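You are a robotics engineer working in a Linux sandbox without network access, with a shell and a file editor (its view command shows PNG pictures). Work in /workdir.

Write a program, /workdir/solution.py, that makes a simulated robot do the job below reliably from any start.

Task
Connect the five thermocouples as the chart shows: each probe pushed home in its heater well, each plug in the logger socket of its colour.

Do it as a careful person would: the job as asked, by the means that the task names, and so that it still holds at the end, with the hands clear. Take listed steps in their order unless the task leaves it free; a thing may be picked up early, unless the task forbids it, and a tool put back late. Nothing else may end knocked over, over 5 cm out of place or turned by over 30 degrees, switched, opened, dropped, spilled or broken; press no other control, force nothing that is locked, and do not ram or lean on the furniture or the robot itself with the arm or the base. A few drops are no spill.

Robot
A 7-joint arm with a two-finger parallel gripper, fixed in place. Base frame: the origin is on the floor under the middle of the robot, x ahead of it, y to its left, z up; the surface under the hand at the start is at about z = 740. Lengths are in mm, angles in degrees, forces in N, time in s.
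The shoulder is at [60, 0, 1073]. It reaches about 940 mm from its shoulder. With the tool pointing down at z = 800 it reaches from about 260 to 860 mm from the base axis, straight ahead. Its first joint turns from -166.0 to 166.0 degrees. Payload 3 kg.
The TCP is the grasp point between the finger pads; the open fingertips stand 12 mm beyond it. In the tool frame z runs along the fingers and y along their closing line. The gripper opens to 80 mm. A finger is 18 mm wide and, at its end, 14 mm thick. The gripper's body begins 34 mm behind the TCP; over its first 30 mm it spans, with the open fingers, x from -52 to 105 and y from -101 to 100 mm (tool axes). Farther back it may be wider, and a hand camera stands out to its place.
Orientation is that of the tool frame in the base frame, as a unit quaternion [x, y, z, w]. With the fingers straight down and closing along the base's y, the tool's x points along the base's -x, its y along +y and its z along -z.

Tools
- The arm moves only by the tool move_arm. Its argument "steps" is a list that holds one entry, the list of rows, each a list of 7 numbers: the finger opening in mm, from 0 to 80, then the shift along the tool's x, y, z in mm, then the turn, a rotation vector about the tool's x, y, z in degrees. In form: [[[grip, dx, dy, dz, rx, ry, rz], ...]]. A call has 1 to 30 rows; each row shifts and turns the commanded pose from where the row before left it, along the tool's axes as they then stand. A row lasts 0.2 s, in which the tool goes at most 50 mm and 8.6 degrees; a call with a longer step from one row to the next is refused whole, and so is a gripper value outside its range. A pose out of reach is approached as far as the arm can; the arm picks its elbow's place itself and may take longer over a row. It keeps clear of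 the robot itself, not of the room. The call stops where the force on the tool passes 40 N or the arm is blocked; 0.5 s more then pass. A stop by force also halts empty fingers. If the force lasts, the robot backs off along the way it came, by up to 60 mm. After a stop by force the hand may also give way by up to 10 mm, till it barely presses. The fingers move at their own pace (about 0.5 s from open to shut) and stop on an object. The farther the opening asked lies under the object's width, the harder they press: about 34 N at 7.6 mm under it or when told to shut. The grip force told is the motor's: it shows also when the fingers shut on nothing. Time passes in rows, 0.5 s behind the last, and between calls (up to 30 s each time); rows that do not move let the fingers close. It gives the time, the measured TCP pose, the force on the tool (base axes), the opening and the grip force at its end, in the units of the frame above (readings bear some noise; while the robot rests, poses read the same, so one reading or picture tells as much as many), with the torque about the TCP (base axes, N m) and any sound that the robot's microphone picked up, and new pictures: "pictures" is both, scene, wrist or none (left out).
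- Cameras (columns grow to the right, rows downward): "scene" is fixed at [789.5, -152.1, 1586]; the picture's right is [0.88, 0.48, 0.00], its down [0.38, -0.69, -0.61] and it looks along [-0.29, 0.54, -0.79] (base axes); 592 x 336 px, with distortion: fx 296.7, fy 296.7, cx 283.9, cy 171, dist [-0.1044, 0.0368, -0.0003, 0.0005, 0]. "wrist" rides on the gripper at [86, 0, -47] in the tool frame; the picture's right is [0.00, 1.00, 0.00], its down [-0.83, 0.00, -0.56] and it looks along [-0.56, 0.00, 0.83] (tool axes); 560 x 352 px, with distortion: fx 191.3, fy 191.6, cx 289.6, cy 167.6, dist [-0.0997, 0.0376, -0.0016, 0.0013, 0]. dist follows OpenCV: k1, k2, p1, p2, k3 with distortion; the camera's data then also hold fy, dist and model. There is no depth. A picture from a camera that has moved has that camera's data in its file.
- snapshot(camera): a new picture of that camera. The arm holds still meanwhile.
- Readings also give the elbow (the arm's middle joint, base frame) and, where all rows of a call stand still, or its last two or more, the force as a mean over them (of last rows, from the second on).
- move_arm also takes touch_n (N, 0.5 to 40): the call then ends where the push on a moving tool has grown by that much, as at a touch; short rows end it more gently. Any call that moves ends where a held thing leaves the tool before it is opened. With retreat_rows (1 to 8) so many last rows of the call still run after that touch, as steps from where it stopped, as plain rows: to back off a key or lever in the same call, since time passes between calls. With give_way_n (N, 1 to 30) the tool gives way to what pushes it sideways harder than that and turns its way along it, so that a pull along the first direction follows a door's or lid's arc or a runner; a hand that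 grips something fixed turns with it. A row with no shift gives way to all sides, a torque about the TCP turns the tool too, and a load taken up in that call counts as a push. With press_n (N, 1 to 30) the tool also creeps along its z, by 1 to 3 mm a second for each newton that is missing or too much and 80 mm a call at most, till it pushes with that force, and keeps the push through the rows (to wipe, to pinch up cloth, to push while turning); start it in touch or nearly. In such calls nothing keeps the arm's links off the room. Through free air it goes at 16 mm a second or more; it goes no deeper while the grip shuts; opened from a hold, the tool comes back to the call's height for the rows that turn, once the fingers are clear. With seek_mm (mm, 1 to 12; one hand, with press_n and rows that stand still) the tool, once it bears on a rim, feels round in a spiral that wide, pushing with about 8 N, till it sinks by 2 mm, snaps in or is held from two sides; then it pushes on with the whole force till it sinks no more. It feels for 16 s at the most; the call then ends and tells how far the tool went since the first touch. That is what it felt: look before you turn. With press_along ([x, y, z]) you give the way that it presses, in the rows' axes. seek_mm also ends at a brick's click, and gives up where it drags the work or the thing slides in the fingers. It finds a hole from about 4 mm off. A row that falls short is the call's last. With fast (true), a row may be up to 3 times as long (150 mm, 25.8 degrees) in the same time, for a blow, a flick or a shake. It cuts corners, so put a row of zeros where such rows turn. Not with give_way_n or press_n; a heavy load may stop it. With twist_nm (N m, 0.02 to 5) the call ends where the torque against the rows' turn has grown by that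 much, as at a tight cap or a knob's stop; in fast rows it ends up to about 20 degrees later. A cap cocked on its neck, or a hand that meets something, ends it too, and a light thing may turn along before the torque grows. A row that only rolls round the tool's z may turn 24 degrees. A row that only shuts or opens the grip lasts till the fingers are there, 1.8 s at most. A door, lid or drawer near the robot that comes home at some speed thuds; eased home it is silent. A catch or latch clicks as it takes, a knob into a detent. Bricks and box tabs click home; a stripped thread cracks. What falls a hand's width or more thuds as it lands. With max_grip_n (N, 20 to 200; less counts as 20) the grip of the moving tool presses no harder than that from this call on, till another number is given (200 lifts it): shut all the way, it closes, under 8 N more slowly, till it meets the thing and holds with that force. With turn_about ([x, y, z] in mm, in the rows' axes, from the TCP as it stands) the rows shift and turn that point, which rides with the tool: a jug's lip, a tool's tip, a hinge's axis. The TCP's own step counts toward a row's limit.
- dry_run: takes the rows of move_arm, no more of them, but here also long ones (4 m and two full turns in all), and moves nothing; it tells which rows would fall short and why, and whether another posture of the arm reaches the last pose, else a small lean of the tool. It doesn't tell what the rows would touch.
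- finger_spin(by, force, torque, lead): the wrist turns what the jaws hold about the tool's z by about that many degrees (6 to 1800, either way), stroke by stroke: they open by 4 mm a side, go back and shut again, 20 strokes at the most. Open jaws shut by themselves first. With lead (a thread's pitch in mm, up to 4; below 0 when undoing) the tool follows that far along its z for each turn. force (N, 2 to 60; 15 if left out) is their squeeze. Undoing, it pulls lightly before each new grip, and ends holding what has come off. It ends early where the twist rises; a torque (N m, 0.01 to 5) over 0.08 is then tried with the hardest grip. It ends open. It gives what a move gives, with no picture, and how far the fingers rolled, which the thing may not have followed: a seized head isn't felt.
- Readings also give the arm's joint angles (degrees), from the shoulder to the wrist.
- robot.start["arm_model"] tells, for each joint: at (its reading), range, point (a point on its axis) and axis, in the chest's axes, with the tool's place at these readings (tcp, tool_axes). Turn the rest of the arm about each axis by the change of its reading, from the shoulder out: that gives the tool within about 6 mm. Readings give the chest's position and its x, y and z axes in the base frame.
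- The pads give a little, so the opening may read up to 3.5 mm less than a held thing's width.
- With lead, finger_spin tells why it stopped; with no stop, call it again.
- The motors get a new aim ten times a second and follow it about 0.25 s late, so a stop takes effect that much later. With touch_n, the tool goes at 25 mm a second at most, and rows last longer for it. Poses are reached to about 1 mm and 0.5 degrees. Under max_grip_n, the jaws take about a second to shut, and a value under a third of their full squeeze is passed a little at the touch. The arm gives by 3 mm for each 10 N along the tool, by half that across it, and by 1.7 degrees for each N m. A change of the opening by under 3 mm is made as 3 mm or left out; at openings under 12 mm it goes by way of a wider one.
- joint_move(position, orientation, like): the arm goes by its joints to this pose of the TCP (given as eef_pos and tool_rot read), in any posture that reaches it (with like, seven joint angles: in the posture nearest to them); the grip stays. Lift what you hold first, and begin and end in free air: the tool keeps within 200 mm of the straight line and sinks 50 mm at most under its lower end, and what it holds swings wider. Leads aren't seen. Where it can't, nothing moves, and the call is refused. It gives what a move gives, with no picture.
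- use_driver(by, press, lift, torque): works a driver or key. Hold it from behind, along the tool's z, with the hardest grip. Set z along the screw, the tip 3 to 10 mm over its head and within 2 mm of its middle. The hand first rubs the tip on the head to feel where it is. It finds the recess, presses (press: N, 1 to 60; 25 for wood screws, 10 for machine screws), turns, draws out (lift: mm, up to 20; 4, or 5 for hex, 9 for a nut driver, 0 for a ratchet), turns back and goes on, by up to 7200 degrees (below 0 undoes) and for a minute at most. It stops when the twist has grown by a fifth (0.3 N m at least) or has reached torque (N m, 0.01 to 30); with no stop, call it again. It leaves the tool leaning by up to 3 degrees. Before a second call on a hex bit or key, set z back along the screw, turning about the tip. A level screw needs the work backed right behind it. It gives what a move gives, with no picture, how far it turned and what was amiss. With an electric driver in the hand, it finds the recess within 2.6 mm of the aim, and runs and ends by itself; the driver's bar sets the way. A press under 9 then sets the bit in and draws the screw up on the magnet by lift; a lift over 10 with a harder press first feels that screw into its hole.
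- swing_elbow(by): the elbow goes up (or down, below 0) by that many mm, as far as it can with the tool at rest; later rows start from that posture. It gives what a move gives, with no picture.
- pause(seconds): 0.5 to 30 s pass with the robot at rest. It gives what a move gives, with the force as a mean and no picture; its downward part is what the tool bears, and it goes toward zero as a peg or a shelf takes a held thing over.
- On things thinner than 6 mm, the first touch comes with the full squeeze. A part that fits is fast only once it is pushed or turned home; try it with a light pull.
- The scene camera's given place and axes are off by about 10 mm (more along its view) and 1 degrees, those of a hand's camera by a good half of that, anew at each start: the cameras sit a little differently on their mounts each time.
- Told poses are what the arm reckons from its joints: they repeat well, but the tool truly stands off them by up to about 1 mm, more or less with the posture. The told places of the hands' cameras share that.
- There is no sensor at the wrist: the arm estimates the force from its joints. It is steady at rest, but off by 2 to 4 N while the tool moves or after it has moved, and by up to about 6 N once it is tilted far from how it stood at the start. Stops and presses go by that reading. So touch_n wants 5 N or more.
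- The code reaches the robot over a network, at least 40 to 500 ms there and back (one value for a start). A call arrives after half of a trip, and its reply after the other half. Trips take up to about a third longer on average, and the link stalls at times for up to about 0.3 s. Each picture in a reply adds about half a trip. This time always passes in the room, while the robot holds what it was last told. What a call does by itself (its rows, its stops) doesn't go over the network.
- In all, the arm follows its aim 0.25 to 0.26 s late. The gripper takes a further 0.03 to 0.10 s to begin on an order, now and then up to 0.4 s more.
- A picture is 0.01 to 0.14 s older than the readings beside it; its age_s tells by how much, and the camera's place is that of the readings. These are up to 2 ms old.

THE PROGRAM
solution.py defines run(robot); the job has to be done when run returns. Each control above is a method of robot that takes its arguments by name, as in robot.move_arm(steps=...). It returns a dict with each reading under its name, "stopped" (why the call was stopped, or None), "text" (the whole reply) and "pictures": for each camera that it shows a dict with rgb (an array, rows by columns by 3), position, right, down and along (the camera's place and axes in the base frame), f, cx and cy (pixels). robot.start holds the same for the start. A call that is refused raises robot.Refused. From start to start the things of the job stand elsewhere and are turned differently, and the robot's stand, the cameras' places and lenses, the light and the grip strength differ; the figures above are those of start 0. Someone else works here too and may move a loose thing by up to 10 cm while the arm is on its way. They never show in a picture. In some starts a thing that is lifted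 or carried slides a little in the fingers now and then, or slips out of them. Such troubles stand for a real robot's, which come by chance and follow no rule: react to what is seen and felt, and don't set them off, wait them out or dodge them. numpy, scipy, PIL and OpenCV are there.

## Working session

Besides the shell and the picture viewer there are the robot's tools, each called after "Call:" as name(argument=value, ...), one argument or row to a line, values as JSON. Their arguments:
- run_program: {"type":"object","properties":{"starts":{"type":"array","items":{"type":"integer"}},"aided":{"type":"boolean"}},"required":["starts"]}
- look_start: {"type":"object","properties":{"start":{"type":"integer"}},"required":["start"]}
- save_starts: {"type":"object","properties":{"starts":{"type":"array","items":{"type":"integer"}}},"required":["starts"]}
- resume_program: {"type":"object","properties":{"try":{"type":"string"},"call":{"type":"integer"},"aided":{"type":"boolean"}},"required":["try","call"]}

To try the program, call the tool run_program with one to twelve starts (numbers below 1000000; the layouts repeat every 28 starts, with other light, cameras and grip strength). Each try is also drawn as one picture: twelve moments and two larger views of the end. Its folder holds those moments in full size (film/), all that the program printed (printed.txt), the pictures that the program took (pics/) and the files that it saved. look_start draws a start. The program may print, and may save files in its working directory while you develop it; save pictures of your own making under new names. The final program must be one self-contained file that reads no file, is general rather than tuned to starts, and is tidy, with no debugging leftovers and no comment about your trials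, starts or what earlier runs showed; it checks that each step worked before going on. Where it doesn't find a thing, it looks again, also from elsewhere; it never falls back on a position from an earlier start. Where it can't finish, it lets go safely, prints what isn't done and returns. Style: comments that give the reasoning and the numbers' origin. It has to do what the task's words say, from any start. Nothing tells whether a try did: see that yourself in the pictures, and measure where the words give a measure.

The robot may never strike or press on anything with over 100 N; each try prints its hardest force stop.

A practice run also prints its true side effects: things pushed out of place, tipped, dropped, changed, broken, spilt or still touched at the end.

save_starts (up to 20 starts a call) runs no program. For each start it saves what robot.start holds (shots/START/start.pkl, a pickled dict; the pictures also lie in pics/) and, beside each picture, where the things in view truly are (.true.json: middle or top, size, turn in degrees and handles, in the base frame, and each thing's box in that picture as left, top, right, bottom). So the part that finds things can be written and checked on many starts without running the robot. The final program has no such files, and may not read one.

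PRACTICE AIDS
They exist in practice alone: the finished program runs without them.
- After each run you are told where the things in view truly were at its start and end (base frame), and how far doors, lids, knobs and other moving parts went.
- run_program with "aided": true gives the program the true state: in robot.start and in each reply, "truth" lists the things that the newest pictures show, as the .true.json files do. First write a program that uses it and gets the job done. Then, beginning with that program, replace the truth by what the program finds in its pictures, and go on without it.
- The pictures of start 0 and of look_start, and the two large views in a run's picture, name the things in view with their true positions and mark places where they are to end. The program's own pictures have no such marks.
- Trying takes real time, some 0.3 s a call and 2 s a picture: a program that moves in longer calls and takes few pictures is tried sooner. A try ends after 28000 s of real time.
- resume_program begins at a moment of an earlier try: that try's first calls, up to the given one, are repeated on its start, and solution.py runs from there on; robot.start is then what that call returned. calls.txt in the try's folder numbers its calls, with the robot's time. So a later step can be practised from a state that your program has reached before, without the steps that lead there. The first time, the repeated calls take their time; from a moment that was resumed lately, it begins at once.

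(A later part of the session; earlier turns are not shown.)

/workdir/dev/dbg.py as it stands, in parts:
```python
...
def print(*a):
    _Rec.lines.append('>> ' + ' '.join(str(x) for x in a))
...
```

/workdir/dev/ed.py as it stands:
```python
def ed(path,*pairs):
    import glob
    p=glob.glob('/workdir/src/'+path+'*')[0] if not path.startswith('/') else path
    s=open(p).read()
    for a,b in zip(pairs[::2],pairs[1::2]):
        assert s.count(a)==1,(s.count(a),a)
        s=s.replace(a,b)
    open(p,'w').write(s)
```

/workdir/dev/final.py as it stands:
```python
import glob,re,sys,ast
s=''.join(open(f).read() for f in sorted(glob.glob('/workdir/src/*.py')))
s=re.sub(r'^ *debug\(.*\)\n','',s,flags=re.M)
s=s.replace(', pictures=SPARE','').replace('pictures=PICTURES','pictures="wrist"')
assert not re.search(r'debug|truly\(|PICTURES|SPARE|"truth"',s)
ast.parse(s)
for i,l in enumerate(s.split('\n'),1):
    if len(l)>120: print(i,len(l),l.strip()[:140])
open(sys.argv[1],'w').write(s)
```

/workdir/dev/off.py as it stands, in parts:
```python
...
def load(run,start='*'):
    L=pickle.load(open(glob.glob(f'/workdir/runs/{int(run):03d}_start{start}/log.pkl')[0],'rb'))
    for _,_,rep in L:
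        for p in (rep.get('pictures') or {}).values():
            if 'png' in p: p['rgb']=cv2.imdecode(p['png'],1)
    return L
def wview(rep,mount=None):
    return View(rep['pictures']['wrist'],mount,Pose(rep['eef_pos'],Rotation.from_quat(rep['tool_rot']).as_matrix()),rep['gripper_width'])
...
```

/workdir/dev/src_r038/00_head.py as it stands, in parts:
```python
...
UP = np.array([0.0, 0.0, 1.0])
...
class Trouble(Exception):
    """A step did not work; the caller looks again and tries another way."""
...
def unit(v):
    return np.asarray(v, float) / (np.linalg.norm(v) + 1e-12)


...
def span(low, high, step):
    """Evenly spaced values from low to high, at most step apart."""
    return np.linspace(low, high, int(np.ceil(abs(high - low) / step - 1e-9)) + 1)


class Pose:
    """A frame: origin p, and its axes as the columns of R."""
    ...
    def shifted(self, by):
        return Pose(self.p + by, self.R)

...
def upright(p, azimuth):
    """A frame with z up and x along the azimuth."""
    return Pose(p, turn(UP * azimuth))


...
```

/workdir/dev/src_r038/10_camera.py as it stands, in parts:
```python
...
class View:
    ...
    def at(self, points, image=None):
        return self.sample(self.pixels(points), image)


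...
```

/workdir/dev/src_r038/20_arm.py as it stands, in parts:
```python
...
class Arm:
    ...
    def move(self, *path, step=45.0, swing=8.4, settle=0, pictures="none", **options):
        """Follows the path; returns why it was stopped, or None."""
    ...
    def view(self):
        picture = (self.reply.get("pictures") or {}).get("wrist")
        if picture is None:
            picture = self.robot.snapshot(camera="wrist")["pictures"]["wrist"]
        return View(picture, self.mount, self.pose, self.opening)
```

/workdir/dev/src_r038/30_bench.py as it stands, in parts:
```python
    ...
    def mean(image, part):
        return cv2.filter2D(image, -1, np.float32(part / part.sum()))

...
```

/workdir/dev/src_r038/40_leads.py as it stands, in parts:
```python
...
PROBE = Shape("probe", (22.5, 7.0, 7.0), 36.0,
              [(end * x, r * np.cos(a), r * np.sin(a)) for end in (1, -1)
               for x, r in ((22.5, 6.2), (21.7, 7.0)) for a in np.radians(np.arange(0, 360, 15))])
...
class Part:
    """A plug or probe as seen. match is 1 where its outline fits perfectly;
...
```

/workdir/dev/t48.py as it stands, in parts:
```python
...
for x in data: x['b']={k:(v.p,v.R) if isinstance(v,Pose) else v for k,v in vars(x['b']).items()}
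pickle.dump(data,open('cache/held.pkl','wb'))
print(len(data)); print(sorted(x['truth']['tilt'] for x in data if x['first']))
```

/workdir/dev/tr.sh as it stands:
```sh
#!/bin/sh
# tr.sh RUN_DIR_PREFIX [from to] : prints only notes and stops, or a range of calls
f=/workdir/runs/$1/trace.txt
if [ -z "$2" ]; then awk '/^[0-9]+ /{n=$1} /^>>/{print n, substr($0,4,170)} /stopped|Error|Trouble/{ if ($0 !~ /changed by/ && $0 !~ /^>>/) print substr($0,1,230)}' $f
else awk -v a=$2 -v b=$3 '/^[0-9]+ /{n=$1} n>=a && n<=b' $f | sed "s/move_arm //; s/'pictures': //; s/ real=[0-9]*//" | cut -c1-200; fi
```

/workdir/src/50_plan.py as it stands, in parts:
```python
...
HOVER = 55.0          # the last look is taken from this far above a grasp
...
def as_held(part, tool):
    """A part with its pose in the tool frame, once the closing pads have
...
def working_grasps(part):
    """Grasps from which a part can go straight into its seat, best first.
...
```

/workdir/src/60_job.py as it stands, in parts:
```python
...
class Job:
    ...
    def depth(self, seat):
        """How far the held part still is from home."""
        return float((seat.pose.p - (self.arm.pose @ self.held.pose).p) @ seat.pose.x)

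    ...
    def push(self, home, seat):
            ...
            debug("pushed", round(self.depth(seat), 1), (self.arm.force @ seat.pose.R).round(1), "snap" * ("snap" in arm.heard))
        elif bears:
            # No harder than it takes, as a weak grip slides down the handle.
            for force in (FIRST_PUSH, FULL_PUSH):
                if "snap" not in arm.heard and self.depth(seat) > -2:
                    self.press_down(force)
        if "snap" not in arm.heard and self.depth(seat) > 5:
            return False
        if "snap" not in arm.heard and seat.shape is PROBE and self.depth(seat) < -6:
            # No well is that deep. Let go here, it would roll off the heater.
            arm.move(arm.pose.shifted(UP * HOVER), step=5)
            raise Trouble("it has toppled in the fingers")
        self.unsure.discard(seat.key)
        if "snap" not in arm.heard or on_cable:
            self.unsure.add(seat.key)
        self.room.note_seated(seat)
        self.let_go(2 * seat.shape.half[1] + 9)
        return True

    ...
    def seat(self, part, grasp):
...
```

```bash
cd /workdir/dev; ./tr.sh 041_start521 | cut -c1-150; ./tr.sh 041_start521 28 57 | cut -c1-150 | sed 's/ q=\[[^]]*\]//' | grep -v "^>>" | cut -c1-125
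```

```text
3 == purple probe [  61. -280.    7.] -25 0.94 free 200.0 T[-1  1  0] y-70.0 t90
6 hover 0.9 [-1.2 -1.2 -0.1] 0.0
10 held T[-1  0  3] y-70.0 t103
13 held T[-1  1  4] y134.0 t13
16 entered 0 0 3.4 [ 0.2  2.1 -3.3]
19 entered -2 0 3.6 [ 0.7  0.7 -3. ]
23 entered 2 0 5.2 [ 1.   1.4 -2.8]
27 entered -4 0 16.2 [ 1.3 -0.1 -1.9]
28 pushed -9.7 [-1.2  0.2 -2.1] 
29 purple probe: it has toppled in the fingers
32 move_arm n=19 {'pictures': 'both', 'touch_n': 14.0} t=1318.0 real=274 p=[786.5, 225.0, 944.1] F=[-1.9, -1.0, 0.3] w=0.0 q=[10, 47, 10, 67, -7, 66, 
32 while laying it back: the hand was stopped in row 6: the held thing left the tool; the commanded pose is now the measured one
42 == purple probe [ 122. -162.   35.] -69 0.9 free 200.0 T[-4 -1  1] y-123.0 t51
46 purple probe: there is no way to take it
51 == purple probe [ 121. -162.   35.] -69 0.9 free 200.0 T[-4 -1  1] y-123.0 t51
55 purple probe: there is no way to take it
57 [('purple', <<run_path>.Shape object at 0x7f6dabc90cd0>)]
28 n=30 {'touch_n': 22.0} t=1301.0 p=[639.2, 458.1, 845.4] F=[-1.6, -1.3, 1.2] w=12.7  stopped in row 30: the force 
29 n=11 {} t=1304.0 p=[639.1, 457.5, 900.1] F=[-1.7, -1.9, -1.8] w=12.7  
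30 dry every row is in reach
31 n=20 {'touch_n': 14.0} t=1314.5 p=[750.1, 282.4, 944.0] F=[-2.8, -1.2, -0.7] w=12.7  
32 n=19 {'both', 'touch_n': 14.0} t=1318.0 p=[786.5, 225.0, 944.1] F=[-1.9, -1.0, 0.3] w=0.0 thud stopped in row 6: t
33 n=30 {'touch_n': 9} t=1325.2 p=[787.1, 226.2, 796.9] F=[-1.8, -1.0, 0.7] w=0.0  
34 n=8 {'touch_n': 9} t=1327.5 p=[787.4, 226.3, 757.5] F=[-1.7, -1.4, 0.0] w=0.0  
35 n=1 {} t=1328.9 p=[787.4, 226.2, 757.6] F=[-1.9, -1.5, -0.1] w=12.0  
36 n=7 {'both'} t=1331.1 p=[786.9, 226.2, 812.6] F=[-1.4, -2.5, -0.8] w=12.0  
37 n=25 {'wrist'} t=1337.2 p=[746.3, 108.4, 1002.7] F=[-1.4, -1.2, -0.1] w=80.0  
38 n=6 {'wrist'} t=1339.6 p=[827.0, 123.6, 943.3] F=[-1.3, -2.3, -0.6] w=80.0  
39 n=6 {'wrist'} t=1341.9 p=[767.5, 201.4, 942.7] F=[-1.6, -1.8, -0.6] w=80.0  
40 n=6 {'wrist'} t=1345.3 p=[704.8, 239.2, 1002.7] F=[-1.4, -1.8, -0.4] w=80.0  
41 n=7 {'wrist'} t=1348.0 p=[797.1, 250.9, 942.5] F=[-1.6, -2.2, -0.1] w=80.0  
42 n=6 {'wrist'} t=1350.4 p=[725.7, 330.8, 943.8] F=[-2.3, -2.0, -0.3] w=80.0  
43 dry every row is in reach
44 dry every row is in reach
45 dry every row is in reach
46 dry every row is in reach
47 n=1 {} t=1374.1 p=[725.7, 330.8, 943.7] F=[-2.3, -1.7, -0.3] w=80.0  
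48 n=7 {'both'} t=1376.3 p=[725.7, 330.7, 999.1] F=[-1.9, -1.3, -0.1] w=80.0  
49 n=6 {'wrist'} t=1378.5 p=[705.4, 235.1, 1002.6] F=[-0.6, -1.0, -0.7] w=80.0  
50 n=7 {'wrist'} t=1381.1 p=[797.5, 247.2, 943.3] F=[-1.8, -1.2, -0.1] w=80.0  
51 n=6 {'wrist'} t=1383.5 p=[727.2, 327.3, 941.9] F=[-1.2, -1.5, -0.4] w=80.0  
52 dry every row is in reach
53 dry every row is in reach
54 dry every row is in reach
55 dry every row is in reach
56 n=1 {} t=1407.6 p=[727.3, 327.3, 942.1] F=[-1.1, -1.6, -0.4] w=80.0  
57 n=7 {'both'} t=1409.8 p=[727.4, 327.1, 997.4] F=[-1.8, -0.4, -1.1] w=80.0  
```

```bash
cd /workdir/dev; python3 - <<'E'
from ed import ed
ed('60','''        if "snap" not in arm.heard and seat.shape is PROBE and self.depth(seat) < -6:
            # No well is that deep. Let go here, it would roll off the heater.
            arm.move(arm.pose.shifted(UP * HOVER), step=5)
            raise Trouble("it has toppled in the fingers")
''','')
E
sed -n '/^class View/,/^def /p' ../src/10_camera.py | grep -n "def \|\"\"\"" | head -20; cat > t50.py <<'E'
from off import *
import types
D=pickle.load(open('cache/held.pkl','rb'))
lying=Part('black',PROBE,upright([500,300,747],0)); g=next(working_grasps(lying)); H=as_held(lying,g.pose)
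def ends(view,pose):
    """where the handle's two ends seem to be, along its axis"""
    toward=unit(np.cross(pose.x,np.cross(view.pose.p-pose.p,pose.x))); across=np.cross(pose.x,toward); out=[]
    for end in (1,-1):
        xs=end*(22.5+span(-8,8,0.2))
        prof=np.mean([view.at(pose.p+np.outer(xs,pose.x)+y*across+np.sqrt(49-y*y)*toward).min(-1) for y in (-5.4,-4.6,4.6,5.4)],0)
        gr=np.convolve(np.diff(prof),np.hanning(9),'same'); k=gr.argmax(); w=np.clip(gr-gr[k]/2,0,None)*(abs(np.arange(len(gr))-k)<8)
        out.append(float(w@(xs[1:]+xs[:-1])/2/w.sum()))
    return out
rows=[]
for x in D:
    b=types.SimpleNamespace(**{k:Pose(*v) if isinstance(v,tuple) else v for k,v in x['b'].items()})
    v=wview(x['rep'],b.mount); pose=v.tool@H.pose; f,r=ends(v,pose)
    off=(np.array(x['truth']['centre'])-pose.at(14,0,0))@pose.R
    rows.append((x['st'],x['first'],x['colour'],x['c'],f,r,x['truth']['tilt'],off[0],off[2]))
pickle.dump(rows,open('cache/ends.pkl','wb'))
for st in sorted({r[0] for r in rows}):
    print(st,' '.join('%s%d/%+.0f:%.1f,%.1f'%(r[2][0],r[6],r[8],r[4]-r[5]-45,q[4]-q[5]-45) for r,q in zip(rows,rows[1:]) if r[0]==st and r[1]))
E
python3 t50.py
```

```text
2:    """A picture with its camera. mount corrects the told camera pose."""
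4:    def __init__(self, picture, mount=None, tool=None, opening=80.0):
15:    def normalised(self, points):
16:        """Pinhole coordinates; points behind the camera land far outside."""
21:    def distorted(self, n):
30:    def pixels(self, points):
33:    def sample(self, pixels, image=None):
34:        """Picture values at pixel positions of any shape; 0 off the picture."""
44:    def at(self, points, image=None):
48:def grid(origin, across, down, xs, ys):
119 y0/-1:-1.5,-1.5 b2/-0:-2.4,-2.3 o1/-1:-1.8,-1.6 p3/-0:-2.5,-2.5 b0/-0:-1.7,-1.8
127 b1/-0:-1.0,-1.6 o1/+0:-0.5,-1.7 b1/-1:-1.4,-1.5 y0/+0:-2.2,-2.2
511 y1/+1:-1.0,-1.0 b0/+0:-1.6,-1.3 o2/+1:-1.1,-1.5 p1/+1:-1.5,-1.5 b1/+0:-1.4,-1.2
512 o6/-1:-2.2,-2.0 y1/+1:-1.6,-1.5 p1/-0:-1.2,-1.1 b8/-1:-2.8,-2.5 b1/-0:2.1,-1.4 b1/-1:-1.1,-1.3
517 y1/-0:-1.9,-1.8 b1/+0:-2.0,-2.1 o1/+0:-1.7,-0.5 p1/+0:-1.7,-1.8 b0/-1:-1.3,-1.3
519 b1/+0:-0.6,-1.0 o0/+1:-1.3,-1.2 y1/+1:-1.0,-1.2 b1/+1:-1.3,-1.0
521 b12/-4:-1.5,-1.1 b7/-3:-1.2,-1.1 y4/-0:-1.1,-2.1 b1/+1:-1.4,-1.3 o2/+0:-1.7,-1.8 p12/+3:-4.5,-4.5 p1/+2:-1.2,-1.5
522 o1/+1:-1.1,-0.7 y1/-0:-1.1,-1.1 p0/+0:-0.8,0.9 b1/-1:-0.4,-0.6 b1/+0:-0.5,-0.6
523 y2/+0:-1.1,-1.2 b0/+0:-1.4,-1.5 o1/-1:-1.1,-0.9 p0/+0:-1.6,-1.4 b1/-0:-1.2,-1.2
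524 y5/+0:-2.6,-2.4 b0/+0:-1.7,-1.8 o1/-0:-1.8,-1.9 p1/-0:-1.4,-1.5 b4/-1:-2.3,-2.1
526 y1/+1:0.8,-1.3 b1/+0:-1.2,-0.7 o0/-0:-0.6,-0.9 p1/-0:-0.7,-0.8 b1/+0:-1.2,-1.2
528 y1/+0:-1.6,-1.5 b1/-1:-1.2,-1.2 o0/+1:-1.6,-1.5 p1/+0:-1.4,-1.4 b1/+0:-1.5,-1.5
529 y0/-1:-1.4,-1.3 b0/+0:-1.2,-1.2 o1/-0:-1.9,-1.6 p5/-1:-2.0,-2.1 b1/+0:-1.7,-1.8
539 y0/-0:-1.0,-1.1 b1/+1:-1.2,-1.0 o1/-0:-1.3,-1.2 p1/+1:-1.3,-1.1 b1/+0:-1.2,-1.2
547 y1/-1:-1.0,-0.9 b1/-1:-1.3,-0.8 o1/-0:0.4,-0.4 p1/-0:-0.9,-1.2 b1/+0:-1.1,-1.1
567 y1/-0:-0.9,-1.0 b0/-1:-1.0,-0.9 o1/+0:-1.2,-1.0 p1/+0:-1.0,-1.0 b1/-0:-0.9,-0.8
575 y2/+2:-2.1,-2.1 b1/-0:-1.8,-1.9 o4/+6:-3.4,-3.7 p1/+1:-1.8,-2.0 b1/-1:-1.5,-1.3
595 y1/+0:-1.2,-1.6 b1/-1:-1.8,-2.0 o1/+1:-2.3,-2.3 p1/+0:-1.8,-2.1 b1/-0:-1.6,-1.8
```

```bash
cd /workdir/runs; python3 - <<'E'
import glob,re,collections
res=collections.defaultdict(list)
for f in sorted(glob.glob('0[2-4]*/trace.txt')):
    if int(f[:3])<27: continue
    k=None; ent=[]; held=''
    for l in open(f):
        if not l.startswith('>>'): continue
        l=l[3:].strip(); w=l.split()
        if w[0]=='==': k=w[2]; ent=[]
        if w[0]=='held': held=l[5:]
        if w[0]=='entered': ent.append((float(w[1]),float(w[2]),float(w[3])))
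        if (w[0]=='pushed' or 'does not go in' in l) and ent:
            if k=='probe' and len(ent)>1: print(f[:3],f.split('start')[1][:-10],re.sub(' +',' ',held),len(ent),'first',ent[0][2],'last',ent[-1],l[:12],'snap'*('snap' in l))
            res[k].append(len(ent)); ent=[]
print({k:(len(v),sum(x>1 for x in v)) for k,v in res.items()})
E
```

```text
027 1 T[ 0 0 -1] y135.0 t4 2 first -0.1 last (-2.0, 0.0, 19.1) pushed 2.6 [ snap
027 1 T[ 0 0 -1] y135.0 t7 13 first 0.1 last (-8.0, 0.0, 13.3) pushed 2.8 [ 
027 3 T[1 0 1] y137.0 t0 4 first 0.0 last (-4.0, 0.0, 19.5) pushed -0.2  snap
027 3 T[1 0 0] y165.0 t5 4 first -0.4 last (-4.0, 0.0, 19.8) pushed 0.5 [ snap
027 8 T[ 0 0 -1] y136.0 t5 2 first 1.1 last (-2.0, 0.0, 13.4) pushed 13.0  
027 8 T[ 0 0 -1] y136.0 t5 7 first 1.3 last (-1.0, 1.7, 13.5) pushed 18.0  
027 8 T[ 1 -1 2] y106.0 t1 3 first -0.6 last (2.0, 0.0, 13.1) pushed 22.6  
027 8 T[ 1 -1 2] y106.0 t1 13 first -0.8 last (10.0, 0.0, -0.7) blue probe:  
027 8 T[0 0 0] y50.0 t1 8 first 0.2 last (-1.0, -1.7, 16.7) pushed -0.6  snap
029 1 T[ 0 0 -1] y134.0 t4 4 first -0.2 last (-4.0, 0.0, 20.1) pushed -0.3  snap
029 1 T[ 1 0 -2] y138.0 t5 2 first 0.1 last (-2.0, 0.0, 20.1) pushed -0.0  snap
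029 13 T[ 1 1 -1] y136.0 t4 4 first 0.2 last (-4.0, 0.0, 19.2) pushed -0.7  snap
029 18 T[1 0 5] y149.0 t7 14 first -0.2 last (8.0, 0.0, 20.3) pushed 3.7 [ 
029 7 T[0 0 0] y-13.0 t2 2 first -0.0 last (-2.0, 0.0, 20.6) pushed 0.2 [ snap
029 8 T[-1 0 0] y136.0 t5 2 first 1.1 last (-2.0, 0.0, 12.1) pushed 23.6  
033 1 T[ 2 0 -3] y136.0 t8 13 first -0.5 last (-8.0, 0.0, 12.2) pushed 14.4  
033 11 T[ 1 -1 4] y126.0 t3 5 first -0.3 last (4.0, 0.0, 20.7) pushed 8.9 [ 
033 7 T[1 1 0] y141.0 t3 2 first -0.2 last (-2.0, 0.0, 19.1) pushed 0.1 [ snap
033 7 T[-1 0 -1] y-14.0 t3 2 first 0.8 last (-2.0, 0.0, 17.4) pushed -0.5  snap
038 511 T[0 0 3] y130.0 t2 3 first 0.1 last (2.0, 0.0, 21.5) pushed -0.6  snap
038 524 T[0 0 0] y136.0 t5 2 first 1.0 last (-2.0, 0.0, 18.8) pushed -1.6  snap
038 524 T[ 1 0 -1] y164.0 t4 2 first -0.9 last (-2.0, 0.0, 20.0) pushed 0.6 [ snap
039 519 T[ 2 -1 -2] y165.0 t6 4 first -0.9 last (-4.0, 0.0, 14.8) pushed -0.0  snap
039 519 T[ 0 -1 0] y139.0 t4 4 first 0.4 last (-4.0, 0.0, 19.8) pushed -0.7  snap
040 512 T[ 0 0 -1] y136.0 t6 4 first 0.8 last (-4.0, 0.0, 12.3) pushed 22.2  
040 512 T[ 1 0 -2] y136.0 t8 16 first -0.1 last (10.0, 0.0, -0.2) blue probe:  
040 521 T[-1 1 -4] y-104.0 t12 16 first 1.3 last (10.0, 0.0, 2.6) black probe: 
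040 521 T[-1 0 -3] y-64.0 t7 15 first 1.8 last (-10.0, 0.0, 16.7) pushed 17.6  
040 521 T[-1 1 2] y134.0 t12 6 first 3.3 last (-4.5, 0.0, 14.4) pushed -10.4 
040 523 T[0 0 0] y133.0 t2 3 first 0.7 last (2.0, 0.0, 20.4) pushed -0.1  snap
040 529 T[ 0 0 -1] y137.0 t5 4 first 0.5 last (-4.0, 0.0, 19.7) pushed -0.8  snap
040 547 T[ 2 -1 -2] y137.0 t1 2 first -1.1 last (-2.0, 0.0, 19.2) pushed 0.3 [ snap
040 575 T[-1 0 2] y166.0 t2 3 first 0.2 last (2.0, 0.0, 20.1) pushed -4.5  snap
040 575 T[ 0 -2 7] y163.0 t4 8 first -0.2 last (6.0, 0.0, 20.2) pushed -6.8  snap
041 521 T[-1 1 4] y134.0 t13 4 first 3.4 last (-4.0, 0.0, 16.2) pushed -9.7  
{'plug': (220, 13), 'probe': (228, 35), None: (3, 0)}
```

```bash
cd /workdir/dev; python3 final.py /workdir/solution.py; cp ../solution.py final_c.py; rm -rf src_r042; cp -r ../src src_r042; diff final_b.py final_c.py; grep -n "debug\|truly\|truth\|open(" ../solution.py; python3 -m pyflakes ../solution.py 2>/dev/null
```

```text
1240c1240
<     def solids(self, but=None):
---
>     def solids(self, but=None, loose_too=True):
1245c1245
<                 + [box for part in loose for box in (part.box(), part.nose_box())])
---
>                 + [box for part in loose if loose_too for box in (part.box(), part.nose_box())])
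1415,1418c1415,1420
<     def nudges(self, part):
<         """(grasp, push) for shut fingers to shove a part with, those first that
<         gain the most room. At 4 mm up they pass over cables, but not under a tip."""
<         solids, own, facing = self.solids(part), (part.box(), part.nose_box()), azimuth_of(self.bench.logger.x)
---
>     def nudges(self, part, alone):
>         """(grasp, push) for shut fingers to shove a part with, alone or with the
>         loose parts in its way; those first that gain the most room. At 4 mm up
>         the fingers pass over cables, but not under a tip."""
>         solids, facing = self.solids(part, alone), azimuth_of(self.bench.logger.x)
>         standing = self.solids(part) + [part.box(), part.nose_box()]
1429c1431
<                 if self.fits(start, 0, own, finger_margin=2) and all(
---
>                 if self.fits(start, 0, standing, finger_margin=2) and all(
1752c1754,1755
<         plans = (plan for plan in self.room.nudges(part) if not any(map(plan[0].resembles, self.failed)))
---
>         plans = (plan for alone in (True, False) for plan in self.room.nudges(part, alone)
>                  if not any(map(plan[0].resembles, self.failed)))
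1948c1951,1952
<                 outward[colour] = np.copysign(distances[0] + distances.min(), leg[0, 1]) / 2
---
>                 # A plug under the next lead, some 100 mm on, would be threaded through it, so it waits.
>                 outward[colour] = np.copysign((distances[0] + distances.min()) / 2 + 100 * part.covered, leg[0, 1])
2010c2014,2015
<             if isinstance(trouble, Snag):
---
>             # A part may slip out by chance; that points to a snag only if the step before failed, too.
>             if isinstance(trouble, Snag) and (misses or "left the tool" not in str(trouble)):
```

Call:
run_program(
  starts=[168,169,170,171,172,173,174,177,178,179,180,182],
)

```text
start 168: the program ran to its end; ended at 969 s after 298 calls; force stops 0; side effects: none; picture: runs/042_start168/film.png
truly, at the start (base frame, mm): yellow thermocouple lead middle [704.0, 55.0, 742.0]; thermocouple plug middle [730.0, 189.0, 746.0], turned -20.0 degrees; thermocouple probe middle [773.0, 179.0, 747.0], turned -20.0 degrees; black thermocouple lead middle [281.0, 407.0, 742.0]; thermocouple plug middle [349.0, 525.0, 746.0], turned -21.0 degrees; thermocouple probe middle [310.0, 546.0, 747.0], turned -21.0 degrees; blue thermocouple lead middle [120.0, 615.0, 742.0]; thermocouple plug middle [232.0, 693.0, 746.0], turned -46.0 degrees; thermocouple probe middle [205.0, 728.0, 747.0], turned -46.0 degrees; purple thermocouple lead middle [586.0, 264.0, 742.0]; thermocouple plug middle [706.0, 334.0, 746.0], turned -83.0 degrees; thermocouple probe middle [716.0, 291.0, 747.0], turned -83.0 degrees; orange thermocouple lead middle [155.0, 481.0, 742.0]; thermocouple plug middle [254.0, 575.0, 746.0], turned -38.0 degrees; thermocouple probe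 middle [222.0, 605.0, 747.0], turned -38.0 degrees
truly, at the end (base frame, mm): yellow thermocouple lead middle [500.0, 382.0, 817.0]; thermocouple plug middle [396.0, 430.0, 776.0], turned -45.0 degrees; thermocouple probe middle [598.0, 439.0, 837.0], turned 136.0 degrees; black thermocouple lead middle [425.0, 491.0, 803.0]; thermocouple plug middle [429.0, 397.0, 776.0], turned -45.0 degrees; thermocouple probe middle [508.0, 528.0, 837.0], turned 136.0 degrees; blue thermocouple lead middle [550.0, 347.0, 823.0]; thermocouple plug middle [463.0, 364.0, 776.0], turned -45.0 degrees; thermocouple probe middle [627.0, 409.0, 837.0], turned 137.0 degrees; purple thermocouple lead middle [516.0, 374.0, 816.0]; thermocouple plug middle [496.0, 330.0, 776.0], turned -45.0 degrees; thermocouple probe middle [538.0, 499.0, 837.0], turned 165.0 degrees; orange thermocouple lead middle [496.0, 384.0, 825.0]; thermocouple plug middle [529.0, 297.0, 776.0], turned -46.0 degrees; thermocouple probe middle [568.0, 469.0, 837.0], turned 136.0 degrees
All five thermocouples are connected.

start 169: the program ran to its end; ended at 1203 s after 383 calls; force stops 0; side effects: none; picture: runs/042_start169/film.png
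truly, at the start (base frame, mm): yellow thermocouple lead middle [569.0, 83.0, 742.0]; thermocouple plug middle [610.0, 213.0, 746.0], turned -27.0 degrees; thermocouple probe middle [652.0, 198.0, 747.0], turned -27.0 degrees; black thermocouple lead middle [151.0, 481.0, 741.0]; thermocouple plug middle [270.0, 547.0, 746.0], turned -52.0 degrees; thermocouple probe middle [247.0, 585.0, 747.0], turned -52.0 degrees; blue thermocouple lead middle [98.0, 676.0, 742.0]; thermocouple plug middle [200.0, 767.0, 746.0], turned -39.0 degrees; thermocouple probe middle [169.0, 798.0, 747.0], turned -39.0 degrees; purple thermocouple lead middle [533.0, 274.0, 742.0]; thermocouple plug middle [623.0, 376.0, 746.0], turned -50.0 degrees; thermocouple probe middle [655.0, 346.0, 747.0], turned -50.0 degrees; orange thermocouple lead middle [246.0, 667.0, 742.0]; thermocouple plug middle [339.0, 769.0, 746.0], turned -29.0 degrees; thermocouple probe middle [303.0, 795.0, 747.0], turned -29.0 degrees
truly, at the end (base frame, mm): yellow thermocouple lead middle [426.0, 446.0, 816.0]; thermocouple plug middle [325.0, 501.0, 776.0], turned -45.0 degrees; thermocouple probe middle [527.0, 510.0, 837.0], turned 166.0 degrees; black thermocouple lead middle [356.0, 561.0, 802.0]; thermocouple plug middle [359.0, 468.0, 776.0], turned -45.0 degrees; thermocouple probe middle [438.0, 599.0, 837.0], turned 138.0 degrees; blue thermocouple lead middle [463.0, 442.0, 824.0]; thermocouple plug middle [392.0, 435.0, 776.0], turned -45.0 degrees; thermocouple probe middle [556.0, 480.0, 837.0], turned -123.0 degrees; purple thermocouple lead middle [401.0, 501.0, 823.0]; thermocouple plug middle [425.0, 401.0, 776.0], turned -45.0 degrees; thermocouple probe middle [467.0, 569.0, 837.0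], turned 135.0 degrees; orange thermocouple lead middle [417.0, 474.0, 820.0]; thermocouple plug middle [458.0, 368.0, 776.0], turned -45.0 degrees; thermocouple probe middle [497.0, 540.0, 837.0], turned 164.0 degrees
yellow probe: it does not go in
All five thermocouples are connected.

start 170: the program ran to its end; ended at 1141 s after 347 calls; force stops 1, the hardest at 40 N; side effects: none; picture: runs/042_start170/film.png
truly, at the start (base frame, mm): yellow thermocouple lead middle [776.0, 121.0, 742.0]; thermocouple plug middle [821.0, 249.0, 746.0], turned -29.0 degrees; thermocouple probe middle [862.0, 233.0, 747.0], turned -29.0 degrees; black thermocouple lead middle [350.0, 469.0, 742.0]; thermocouple plug middle [462.0, 549.0, 746.0], turned -46.0 degrees; thermocouple probe middle [435.0, 583.0, 747.0], turned -46.0 degrees; blue thermocouple lead middle [140.0, 640.0, 742.0]; thermocouple plug middle [272.0, 675.0, 746.0], turned -66.0 degrees; thermocouple probe middle [259.0, 717.0, 747.0], turned -66.0 degrees; purple thermocouple lead middle [681.0, 253.0, 742.0]; thermocouple plug middle [782.0, 345.0, 746.0], turned -57.0 degrees; thermocouple probe middle [810.0, 310.0, 747.0], turned -57.0 degrees; orange thermocouple lead middle [286.0, 629.0, 742.0]; thermocouple plug middle [420.0, 649.0, 746.0], turned -75.0 degrees; thermocouple probe middle [414.0, 693.0, 747.0], turned -75.0 degrees
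truly, at the end (base frame, mm): yellow thermocouple lead middle [573.0, 382.0, 817.0]; thermocouple plug middle [467.0, 430.0, 776.0], turned -45.0 degrees; thermocouple probe middle [668.0, 439.0, 837.0], turned 133.0 degrees; black thermocouple lead middle [478.0, 493.0, 814.0]; thermocouple plug middle [500.0, 397.0, 776.0], turned -45.0 degrees; thermocouple probe middle [579.0, 528.0, 837.0], turned 163.0 degrees; blue thermocouple lead middle [627.0, 342.0, 822.0]; thermocouple plug middle [534.0, 364.0, 776.0], turned -45.0 degrees; thermocouple probe middle [698.0, 409.0, 837.0], turned 126.0 degrees; purple thermocouple lead middle [629.0, 370.0, 846.0]; thermocouple plug middle [567.0, 330.0, 776.0], turned -45.0 degrees; thermocouple probe middle [609.0, 498.0, 837.0], turned 134.0 degrees; orange thermocouple lead middle [560.0, 404.0, 820.0]; thermocouple plug middle [600.0, 297.0, 776.0], turned -45.0 degrees; thermocouple probe middle [638.0, 469.0, 837.0], turned 160.0 degrees
All five thermocouples are connected.

start 171: the program ran to its end; ended at 1262 s after 383 calls; force stops 0; side effects: none; picture: runs/042_start171/film.png
truly, at the start (base frame, mm): yellow thermocouple lead middle [821.0, 126.0, 742.0]; thermocouple plug middle [870.0, 254.0, 746.0], turned -30.0 degrees; thermocouple probe middle [910.0, 236.0, 747.0], turned -30.0 degrees; black thermocouple lead middle [352.0, 429.0, 742.0]; thermocouple plug middle [454.0, 520.0, 746.0], turned -39.0 degrees; thermocouple probe middle [423.0, 552.0, 747.0], turned -39.0 degrees; blue thermocouple lead middle [394.0, 699.0, 742.0]; thermocouple plug middle [529.0, 719.0, 746.0], turned -72.0 degrees; thermocouple probe middle [521.0, 762.0, 747.0], turned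 -72.0 degrees; purple thermocouple lead middle [634.0, 228.0, 742.0]; thermocouple plug middle [745.0, 308.0, 746.0], turned -64.0 degrees; thermocouple probe middle [769.0, 270.0, 747.0], turned -64.0 degrees; orange thermocouple lead middle [204.0, 548.0, 740.0]; thermocouple plug middle [335.0, 587.0, 746.0], turned -64.0 degrees; thermocouple probe middle [320.0, 629.0, 747.0], turned -64.0 degrees
truly, at the end (base frame, mm): yellow thermocouple lead middle [608.0, 419.0, 817.0]; thermocouple plug middle [502.0, 465.0, 776.0], turned -45.0 degrees; thermocouple probe middle [704.0, 474.0, 837.0], turned 136.0 degrees; black thermocouple lead middle [517.0, 529.0, 812.0]; thermocouple plug middle [535.0, 432.0, 776.0], turned -45.0 degrees; thermocouple probe middle [615.0, 564.0, 837.0], turned 165.0 degrees; blue thermocouple lead middle [647.0, 391.0, 821.0]; thermocouple plug middle [569.0, 399.0, 776.0], turned -45.0 degrees; thermocouple probe middle [733.0, 445.0, 837.0], turned 137.0 degrees; purple thermocouple lead middle [578.0, 466.0, 824.0]; thermocouple plug middle [602.0, 366.0, 776.0], turned -45.0 degrees; thermocouple probe middle [644.0, 534.0, 837.0], turned 137.0 degrees; orange thermocouple lead middle [601.0, 417.0, 830.0]; thermocouple plug middle [635.0, 333.0, 776.0], turned -45.0 degrees; thermocouple probe middle [674.0, 504.0, 837.0], turned 143.0 degrees
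All five thermocouples are connected.

start 172: the program ran to its end; ended at 1349 s after 467 calls; force stops 1, the hardest at 48 N; side effects: none; picture: runs/042_start172/film.png
truly, at the start (base frame, mm): yellow thermocouple lead middle [834.0, 134.0, 742.0]; thermocouple plug middle [828.0, 270.0, 746.0], turned -7.0 degrees; thermocouple probe middle [872.0, 270.0, 747.0], turned -7.0 degrees; black thermocouple lead middle [364.0, 590.0, 742.0]; thermocouple plug middle [483.0, 656.0, 746.0], turned -52.0 degrees; thermocouple probe middle [460.0, 694.0, 747.0], turned -52.0 degrees; blue thermocouple lead middle [183.0, 630.0, 743.0]; thermocouple plug middle [282.0, 723.0, 746.0], turned -41.0 degrees; thermocouple probe middle [251.0, 755.0, 747.0], turned -37.0 degrees; purple thermocouple lead middle [522.0, 159.0, 740.0]; thermocouple plug middle [624.0, 249.0, 746.0], turned -58.0 degrees; thermocouple probe middle [652.0, 215.0, 747.0], turned -58.0 degrees; orange thermocouple lead middle [211.0, 583.0, 743.0]; thermocouple plug middle [336.0, 644.0, 746.0], turned -57.0 degrees; thermocouple probe middle [311.0, 677.0, 747.0], turned -53.0 degrees
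truly, at the end (base frame, mm): yellow thermocouple lead middle [519.0, 408.0, 811.0]; thermocouple plug middle [432.0, 465.0, 776.0], turned -44.0 degrees; thermocouple probe middle [633.0, 475.0, 837.0], turned 138.0 degrees; black thermocouple lead middle [461.0, 527.0, 801.0]; thermocouple plug middle [465.0, 433.0, 776.0], turned -45.0 degrees; thermocouple probe middle [544.0, 564.0, 837.0], turned 136.0 degrees; blue thermocouple lead middle [484.0, 437.0, 798.0]; thermocouple plug middle [497.0, 400.0, 776.0], turned -47.0 degrees; thermocouple probe middle [565.0, 387.0, 807.0], turned -7.0 degrees; purple thermocouple lead middle [487.0, 427.0, 852.0]; thermocouple plug middle [530.0, 366.0, 776.0], turned -47.0 degrees; thermocouple probe middle [573.0, 534.0, 837.0], turned 135.0 degrees; orange thermocouple lead middle [525.0, 435.0, 831.0]; thermocouple plug middle [564.0, 333.0, 776.0], turned -45.0 degrees; thermocouple probe middle [603.0, 504.0, 837.0], turned -55.0 degrees
blue probe: the hand was stopped in row 6: the force on the tool changed by as much as was asked; the commanded pose now lies on the row's line, as far along as the tool got
blue probe: the hand was stopped in row 13: the force on the tool changed by as much as was asked; the commanded pose now lies on the row's line, as far along as the tool got
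blue probe: the hand was stopped in row 16: the force on the tool changed by as much as was asked; the commanded pose now lies on the row's line, as far along as the tool got
blue probe: the hand was stopped in row 5: the force on the tool passed its limit at 48 N (the readings are from after the stop); the commanded pose is now the measured one
blue probe: the hand was stopped in row 12: the force on the tool changed by as much as was asked; the commanded pose now lies on the row's line, as far along as the tool got
blue probe: the hand was stopped in row 10: the force on the tool changed by as much as was asked; the commanded pose now lies on the row's line, as far along as the tool got
blue probe: the hand was stopped in row 8: the force on the tool changed by as much as was asked; the commanded pose now lies on the row's line, as far along as the tool got
Not home: blue probe

start 173: the program ran to its end; ended at 1095 s after 305 calls; force stops 0; side effects: none; picture: runs/042_start173/film.png
truly, at the start (base frame, mm): yellow thermocouple lead middle [575.0, 83.0, 742.0]; thermocouple plug middle [687.0, 160.0, 746.0], turned -64.0 degrees; thermocouple probe middle [711.0, 123.0, 747.0], turned -64.0 degrees; black thermocouple lead middle [302.0, 444.0, 742.0]; thermocouple plug middle [394.0, 545.0, 746.0], turned -33.0 degrees; thermocouple probe middle [360.0, 573.0, 747.0], turned -33.0 degrees; blue thermocouple lead middle [119.0, 630.0, 742.0]; thermocouple plug middle [237.0, 698.0, 746.0], turned -51.0 degrees; thermocouple probe middle [214.0, 735.0, 747.0], turned -51.0 degrees; purple thermocouple lead middle [451.0, 83.0, 739.0]; thermocouple plug middle [540.0, 186.0, 746.0], turned -50.0 degrees; thermocouple probe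 middle [573.0, 156.0, 747.0], turned -50.0 degrees; orange thermocouple lead middle [122.0, 468.0, 742.0]; thermocouple plug middle [240.0, 537.0, 746.0], turned -51.0 degrees; thermocouple probe middle [216.0, 574.0, 747.0], turned -51.0 degrees
truly, at the end (base frame, mm): yellow thermocouple lead middle [466.0, 351.0, 816.0]; thermocouple plug middle [361.0, 395.0, 776.0], turned -45.0 degrees; thermocouple probe middle [562.0, 404.0, 837.0], turned 128.0 degrees; black thermocouple lead middle [386.0, 454.0, 801.0]; thermocouple plug middle [394.0, 362.0, 776.0], turned -45.0 degrees; thermocouple probe middle [473.0, 493.0, 837.0], turned 134.0 degrees; blue thermocouple lead middle [484.0, 374.0, 829.0]; thermocouple plug middle [427.0, 329.0, 776.0], turned -45.0 degrees; thermocouple probe middle [592.0, 374.0, 837.0], turned 135.0 degrees; purple thermocouple lead middle [435.0, 395.0, 821.0]; thermocouple plug middle [461.0, 295.0, 776.0], turned -45.0 degrees; thermocouple probe middle [503.0, 463.0, 837.0], turned 136.0 degrees; orange thermocouple lead middle [465.0, 351.0, 821.0]; thermocouple plug middle [494.0, 262.0, 776.0], turned -45.0 degrees; thermocouple probe middle [532.0, 433.0, 837.0], turned 135.0 degrees
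All five thermocouples are connected.

start 174: the program ran to its end; ended at 1235 s after 386 calls; force stops 1, the hardest at 43 N; side effects: none; picture: runs/042_start174/film.png
truly, at the start (base frame, mm): yellow thermocouple lead middle [710.0, 232.0, 742.0]; thermocouple plug middle [806.0, 332.0, 746.0], turned -58.0 degrees; thermocouple probe middle [834.0, 297.0, 747.0], turned -58.0 degrees; black thermocouple lead middle [256.0, 401.0, 742.0]; thermocouple plug middle [340.0, 509.0, 746.0], turned -29.0 degrees; thermocouple probe middle [304.0, 535.0, 747.0], turned -29.0 degrees; blue thermocouple lead middle [215.0, 701.0, 742.0]; thermocouple plug middle [335.0, 765.0, 746.0], turned -53.0 degrees; thermocouple probe middle [313.0, 804.0, 747.0], turned -53.0 degrees; purple thermocouple lead middle [581.0, 162.0, 742.0]; thermocouple plug middle [638.0, 286.0, 746.0], turned -34.0 degrees; thermocouple probe middle [677.0, 266.0, 747.0], turned -34.0 degrees; orange thermocouple lead middle [307.0, 593.0, 742.0]; thermocouple plug middle [436.0, 638.0, 746.0], turned -62.0 degrees; thermocouple probe middle [419.0, 679.0, 747.0], turned -62.0 degrees
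truly, at the end (base frame, mm): yellow thermocouple lead middle [515.0, 375.0, 813.0]; thermocouple plug middle [396.0, 430.0, 776.0], turned -45.0 degrees; thermocouple probe middle [598.0, 439.0, 837.0], turned 108.0 degrees; black thermocouple lead middle [496.0, 413.0, 841.0]; thermocouple plug middle [430.0, 397.0, 776.0], turned -45.0 degrees; thermocouple probe middle [509.0, 528.0, 837.0], turned 135.0 degrees; blue thermocouple lead middle [531.0, 370.0, 829.0]; thermocouple plug middle [463.0, 364.0, 776.0], turned -45.0 degrees; thermocouple probe middle [627.0, 409.0, 837.0], turned 140.0 degrees; purple thermocouple lead middle [472.0, 428.0, 824.0]; thermocouple plug middle [496.0, 331.0, 776.0], turned -45.0 degrees; thermocouple probe middle [538.0, 499.0, 837.0], turned 133.0 degrees; orange thermocouple lead middle [485.0, 397.0, 816.0]; thermocouple plug middle [529.0, 297.0, 776.0], turned -45.0 degrees; thermocouple probe middle [568.0, 469.0, 837.0], turned 168.0 degrees
All five thermocouples are connected.

start 177: the program ran to its end; ended at 1148 s after 387 calls; force stops 0; side effects: none; picture: runs/042_start177/film.png
truly, at the start (base frame, mm): yellow thermocouple lead middle [746.0, 221.0, 742.0]; thermocouple plug middle [824.0, 332.0, 746.0], turned -69.0 degrees; thermocouple probe middle [844.0, 293.0, 747.0], turned -69.0 degrees; black thermocouple lead middle [354.0, 281.0, 742.0]; thermocouple plug middle [402.0, 410.0, 746.0], turned -11.0 degrees; thermocouple probe middle [360.0, 423.0, 747.0], turned -11.0 degrees; blue thermocouple lead middle [167.0, 551.0, 742.0]; thermocouple plug middle [263.0, 648.0, 746.0], turned -35.0 degrees; thermocouple probe middle [230.0, 678.0, 747.0], turned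 -35.0 degrees; purple thermocouple lead middle [572.0, 167.0, 742.0]; thermocouple plug middle [688.0, 240.0, 746.0], turned -67.0 degrees; thermocouple probe middle [709.0, 201.0, 747.0], turned -67.0 degrees; orange thermocouple lead middle [375.0, 580.0, 742.0]; thermocouple plug middle [458.0, 689.0, 746.0], turned -28.0 degrees; thermocouple probe middle [422.0, 714.0, 747.0], turned -28.0 degrees
truly, at the end (base frame, mm): yellow thermocouple lead middle [540.0, 351.0, 821.0]; thermocouple plug middle [431.0, 395.0, 776.0], turned -45.0 degrees; thermocouple probe middle [633.0, 404.0, 837.0], turned 104.0 degrees; black thermocouple lead middle [530.0, 378.0, 839.0]; thermocouple plug middle [465.0, 362.0, 776.0], turned -45.0 degrees; thermocouple probe middle [544.0, 493.0, 837.0], turned 138.0 degrees; blue thermocouple lead middle [571.0, 333.0, 822.0]; thermocouple plug middle [498.0, 329.0, 776.0], turned -45.0 degrees; thermocouple probe middle [662.0, 374.0, 837.0], turned -124.0 degrees; purple thermocouple lead middle [506.0, 401.0, 822.0]; thermocouple plug middle [531.0, 296.0, 776.0], turned -45.0 degrees; thermocouple probe middle [573.0, 463.0, 837.0], turned 135.0 degrees; orange thermocouple lead middle [527.0, 371.0, 819.0]; thermocouple plug middle [565.0, 262.0, 776.0], turned -45.0 degrees; thermocouple probe middle [603.0, 434.0, 837.0], turned 144.0 degrees
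black plug: the hand was stopped in row 6: the held thing left the tool; the commanded pose is now the measured one
All five thermocouples are connected.

start 178: the program ran to its end; ended at 859 s after 279 calls; force stops 0; side effects: none; picture: runs/042_start178/film.png
truly, at the start (base frame, mm): yellow thermocouple lead middle [822.0, 17.0, 742.0]; thermocouple plug middle [833.0, 153.0, 746.0], turned -14.0 degrees; thermocouple probe middle [877.0, 147.0, 747.0], turned -14.0 degrees; black thermocouple lead middle [413.0, 431.0, 742.0]; thermocouple plug middle [507.0, 530.0, 746.0], turned -34.0 degrees; thermocouple probe middle [473.0, 559.0, 747.0], turned -34.0 degrees; blue thermocouple lead middle [257.0, 581.0, 742.0]; thermocouple plug middle [344.0, 686.0, 746.0], turned -31.0 degrees; thermocouple probe middle [308.0, 712.0, 747.0], turned -31.0 degrees; purple thermocouple lead middle [667.0, 172.0, 742.0]; thermocouple plug middle [777.0, 253.0, 746.0], turned -63.0 degrees; thermocouple probe middle [802.0, 216.0, 747.0], turned -63.0 degrees; orange thermocouple lead middle [301.0, 518.0, 742.0]; thermocouple plug middle [421.0, 582.0, 746.0], turned -53.0 degrees; thermocouple probe middle [398.0, 621.0, 747.0], turned -53.0 degrees
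truly, at the end (base frame, mm): yellow thermocouple lead middle [642.0, 384.0, 817.0]; thermocouple plug middle [538.0, 430.0, 776.0], turned -45.0 degrees; thermocouple probe middle [739.0, 439.0, 837.0], turned 132.0 degrees; black thermocouple lead middle [566.0, 494.0, 803.0]; thermocouple plug middle [571.0, 397.0, 776.0], turned -45.0 degrees; thermocouple probe middle [650.0, 528.0, 837.0], turned 133.0 degrees; blue thermocouple lead middle [695.0, 345.0, 822.0]; thermocouple plug middle [604.0, 364.0, 776.0], turned -45.0 degrees; thermocouple probe middle [769.0, 409.0, 837.0], turned 135.0 degrees; purple thermocouple lead middle [694.0, 365.0, 837.0]; thermocouple plug middle [637.0, 331.0, 776.0], turned -45.0 degrees; thermocouple probe middle [680.0, 499.0, 837.0], turned 136.0 degrees; orange thermocouple lead middle [639.0, 386.0, 832.0]; thermocouple plug middle [671.0, 297.0, 776.0], turned -45.0 degrees; thermocouple probe middle [709.0, 469.0, 837.0], turned 139.0 degrees
All five thermocouples are connected.

start 179: the program ran to its end; ended at 1079 s after 365 calls; force stops 0; side effects: none; picture: runs/042_start179/film.png
truly, at the start (base frame, mm): yellow thermocouple lead middle [565.0, 130.0, 742.0]; thermocouple plug middle [659.0, 229.0, 746.0], turned -53.0 degrees; thermocouple probe middle [690.0, 198.0, 747.0], turned -53.0 degrees; black thermocouple lead middle [256.0, 416.0, 742.0]; thermocouple plug middle [304.0, 544.0, 746.0], turned -12.0 degrees; thermocouple probe middle [262.0, 557.0, 747.0], turned -12.0 degrees; blue thermocouple lead middle [47.0, 613.0, 742.0]; thermocouple plug middle [159.0, 692.0, 746.0], turned -46.0 degrees; thermocouple probe middle [132.0, 727.0, 747.0], turned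 -46.0 degrees; purple thermocouple lead middle [517.0, 262.0, 742.0]; thermocouple plug middle [628.0, 342.0, 746.0], turned -64.0 degrees; thermocouple probe middle [652.0, 304.0, 747.0], turned -64.0 degrees; orange thermocouple lead middle [274.0, 621.0, 742.0]; thermocouple plug middle [402.0, 671.0, 746.0], turned -55.0 degrees; thermocouple probe middle [381.0, 710.0, 747.0], turned -55.0 degrees; wiring chart middle [694.0, 676.0, 873.0], turned -39.0 degrees
truly, at the end (base frame, mm): yellow thermocouple lead middle [464.0, 417.0, 817.0]; thermocouple plug middle [361.0, 466.0, 776.0], turned -45.0 degrees; thermocouple probe middle [562.0, 474.0, 837.0], turned 133.0 degrees; black thermocouple lead middle [447.0, 446.0, 845.0]; thermocouple plug middle [394.0, 432.0, 776.0], turned -45.0 degrees; thermocouple probe middle [473.0, 564.0, 837.0], turned 139.0 degrees; blue thermocouple lead middle [520.0, 377.0, 821.0]; thermocouple plug middle [427.0, 399.0, 776.0], turned -45.0 degrees; thermocouple probe middle [592.0, 445.0, 837.0], turned 137.0 degrees; purple thermocouple lead middle [434.0, 468.0, 823.0]; thermocouple plug middle [461.0, 366.0, 776.0], turned -45.0 degrees; thermocouple probe middle [503.0, 534.0, 837.0], turned 135.0 degrees; orange thermocouple lead middle [444.0, 432.0, 821.0]; thermocouple plug middle [494.0, 333.0, 776.0], turned -45.0 degrees; thermocouple probe middle [532.0, 504.0, 837.0], turned 166.0 degrees
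All five thermocouples are connected.

start 180: the program ran to its end; ended at 1082 s after 368 calls; force stops 0; side effects: none; picture: runs/042_start180/film.png
truly, at the start (base frame, mm): yellow thermocouple lead middle [782.0, 29.0, 742.0]; thermocouple plug middle [790.0, 165.0, 746.0], turned -12.0 degrees; thermocouple probe middle [834.0, 161.0, 747.0], turned -12.0 degrees; black thermocouple lead middle [334.0, 420.0, 742.0]; thermocouple plug middle [435.0, 512.0, 746.0], turned -38.0 degrees; thermocouple probe middle [406.0, 542.0, 747.0], turned -42.0 degrees; blue thermocouple lead middle [233.0, 538.0, 742.0]; thermocouple plug middle [287.0, 663.0, 746.0], turned -14.0 degrees; thermocouple probe middle [246.0, 678.0, 747.0], turned -14.0 degrees; purple thermocouple lead middle [756.0, 190.0, 742.0]; thermocouple plug middle [794.0, 321.0, 746.0], turned -25.0 degrees; thermocouple probe middle [836.0, 307.0, 747.0], turned -25.0 degrees; orange thermocouple lead middle [365.0, 554.0, 742.0]; thermocouple plug middle [487.0, 617.0, 746.0], turned -54.0 degrees; thermocouple probe middle [465.0, 655.0, 747.0], turned -54.0 degrees
truly, at the end (base frame, mm): yellow thermocouple lead middle [569.0, 381.0, 817.0]; thermocouple plug middle [467.0, 430.0, 776.0], turned -45.0 degrees; thermocouple probe middle [668.0, 439.0, 837.0], turned 135.0 degrees; black thermocouple lead middle [499.0, 473.0, 813.0]; thermocouple plug middle [500.0, 397.0, 776.0], turned -45.0 degrees; thermocouple probe middle [579.0, 528.0, 837.0], turned 135.0 degrees; blue thermocouple lead middle [627.0, 341.0, 822.0]; thermocouple plug middle [533.0, 364.0, 776.0], turned -45.0 degrees; thermocouple probe middle [698.0, 410.0, 837.0], turned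 137.0 degrees; purple thermocouple lead middle [542.0, 426.0, 823.0]; thermocouple plug middle [566.0, 331.0, 776.0], turned -45.0 degrees; thermocouple probe middle [609.0, 499.0, 837.0], turned 138.0 degrees; orange thermocouple lead middle [559.0, 395.0, 819.0]; thermocouple plug middle [600.0, 298.0, 776.0], turned -45.0 degrees; thermocouple probe middle [638.0, 469.0, 837.0], turned 157.0 degrees
purple plug: the fingers are 26.9 mm apart
orange plug: the hand was stopped in row 6: the held thing left the tool; the commanded pose is now the measured one
purple probe: the hand was stopped in row 7: the held thing left the tool; the commanded pose is now the measured one
All five thermocouples are connected.

start 182: the program ran to its end; ended at 1216 s after 345 calls; force stops 0; side effects: none; picture: runs/042_start182/film.png
truly, at the start (base frame, mm): yellow thermocouple lead middle [544.0, 26.0, 742.0]; thermocouple plug middle [601.0, 150.0, 746.0], turned -34.0 degrees; thermocouple probe middle [641.0, 129.0, 747.0], turned -34.0 degrees; black thermocouple lead middle [275.0, 497.0, 742.0]; thermocouple plug middle [368.0, 600.0, 746.0], turned -29.0 degrees; thermocouple probe middle [332.0, 625.0, 747.0], turned -29.0 degrees; blue thermocouple lead middle [130.0, 748.0, 742.0]; thermocouple plug middle [263.0, 778.0, 746.0], turned -68.0 degrees; thermocouple probe middle [251.0, 821.0, 747.0], turned -68.0 degrees; purple thermocouple lead middle [530.0, 255.0, 742.0]; thermocouple plug middle [654.0, 315.0, 746.0], turned -77.0 degrees; thermocouple probe middle [668.0, 273.0, 747.0], turned -77.0 degrees; orange thermocouple lead middle [155.0, 599.0, 742.0]; thermocouple plug middle [278.0, 657.0, 746.0], turned -56.0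 degrees; thermocouple probe middle [258.0, 696.0, 747.0], turned -56.0 degrees
truly, at the end (base frame, mm): yellow thermocouple lead middle [430.0, 381.0, 816.0]; thermocouple plug middle [326.0, 430.0, 776.0], turned -45.0 degrees; thermocouple probe middle [527.0, 439.0, 837.0], turned 130.0 degrees; black thermocouple lead middle [358.0, 490.0, 800.0]; thermocouple plug middle [359.0, 397.0, 776.0], turned -45.0 degrees; thermocouple probe middle [438.0, 528.0, 837.0], turned 132.0 degrees; blue thermocouple lead middle [463.0, 358.0, 829.0]; thermocouple plug middle [392.0, 364.0, 776.0], turned -45.0 degrees; thermocouple probe middle [557.0, 409.0, 837.0], turned 137.0 degrees; purple thermocouple lead middle [451.0, 392.0, 830.0]; thermocouple plug middle [425.0, 330.0, 776.0], turned -45.0 degrees; thermocouple probe middle [467.0, 499.0, 837.0], turned 165.0 degrees; orange thermocouple lead middle [426.0, 378.0, 840.0]; thermocouple plug middle [459.0, 297.0, 776.0], turned -45.0 degrees; thermocouple probe middle [497.0, 469.0, 837.0], turned 136.0 degrees
orange probe: the hand was stopped in row 4: the held thing left the tool; the commanded pose is now the measured one
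All five thermocouples are connected.
```

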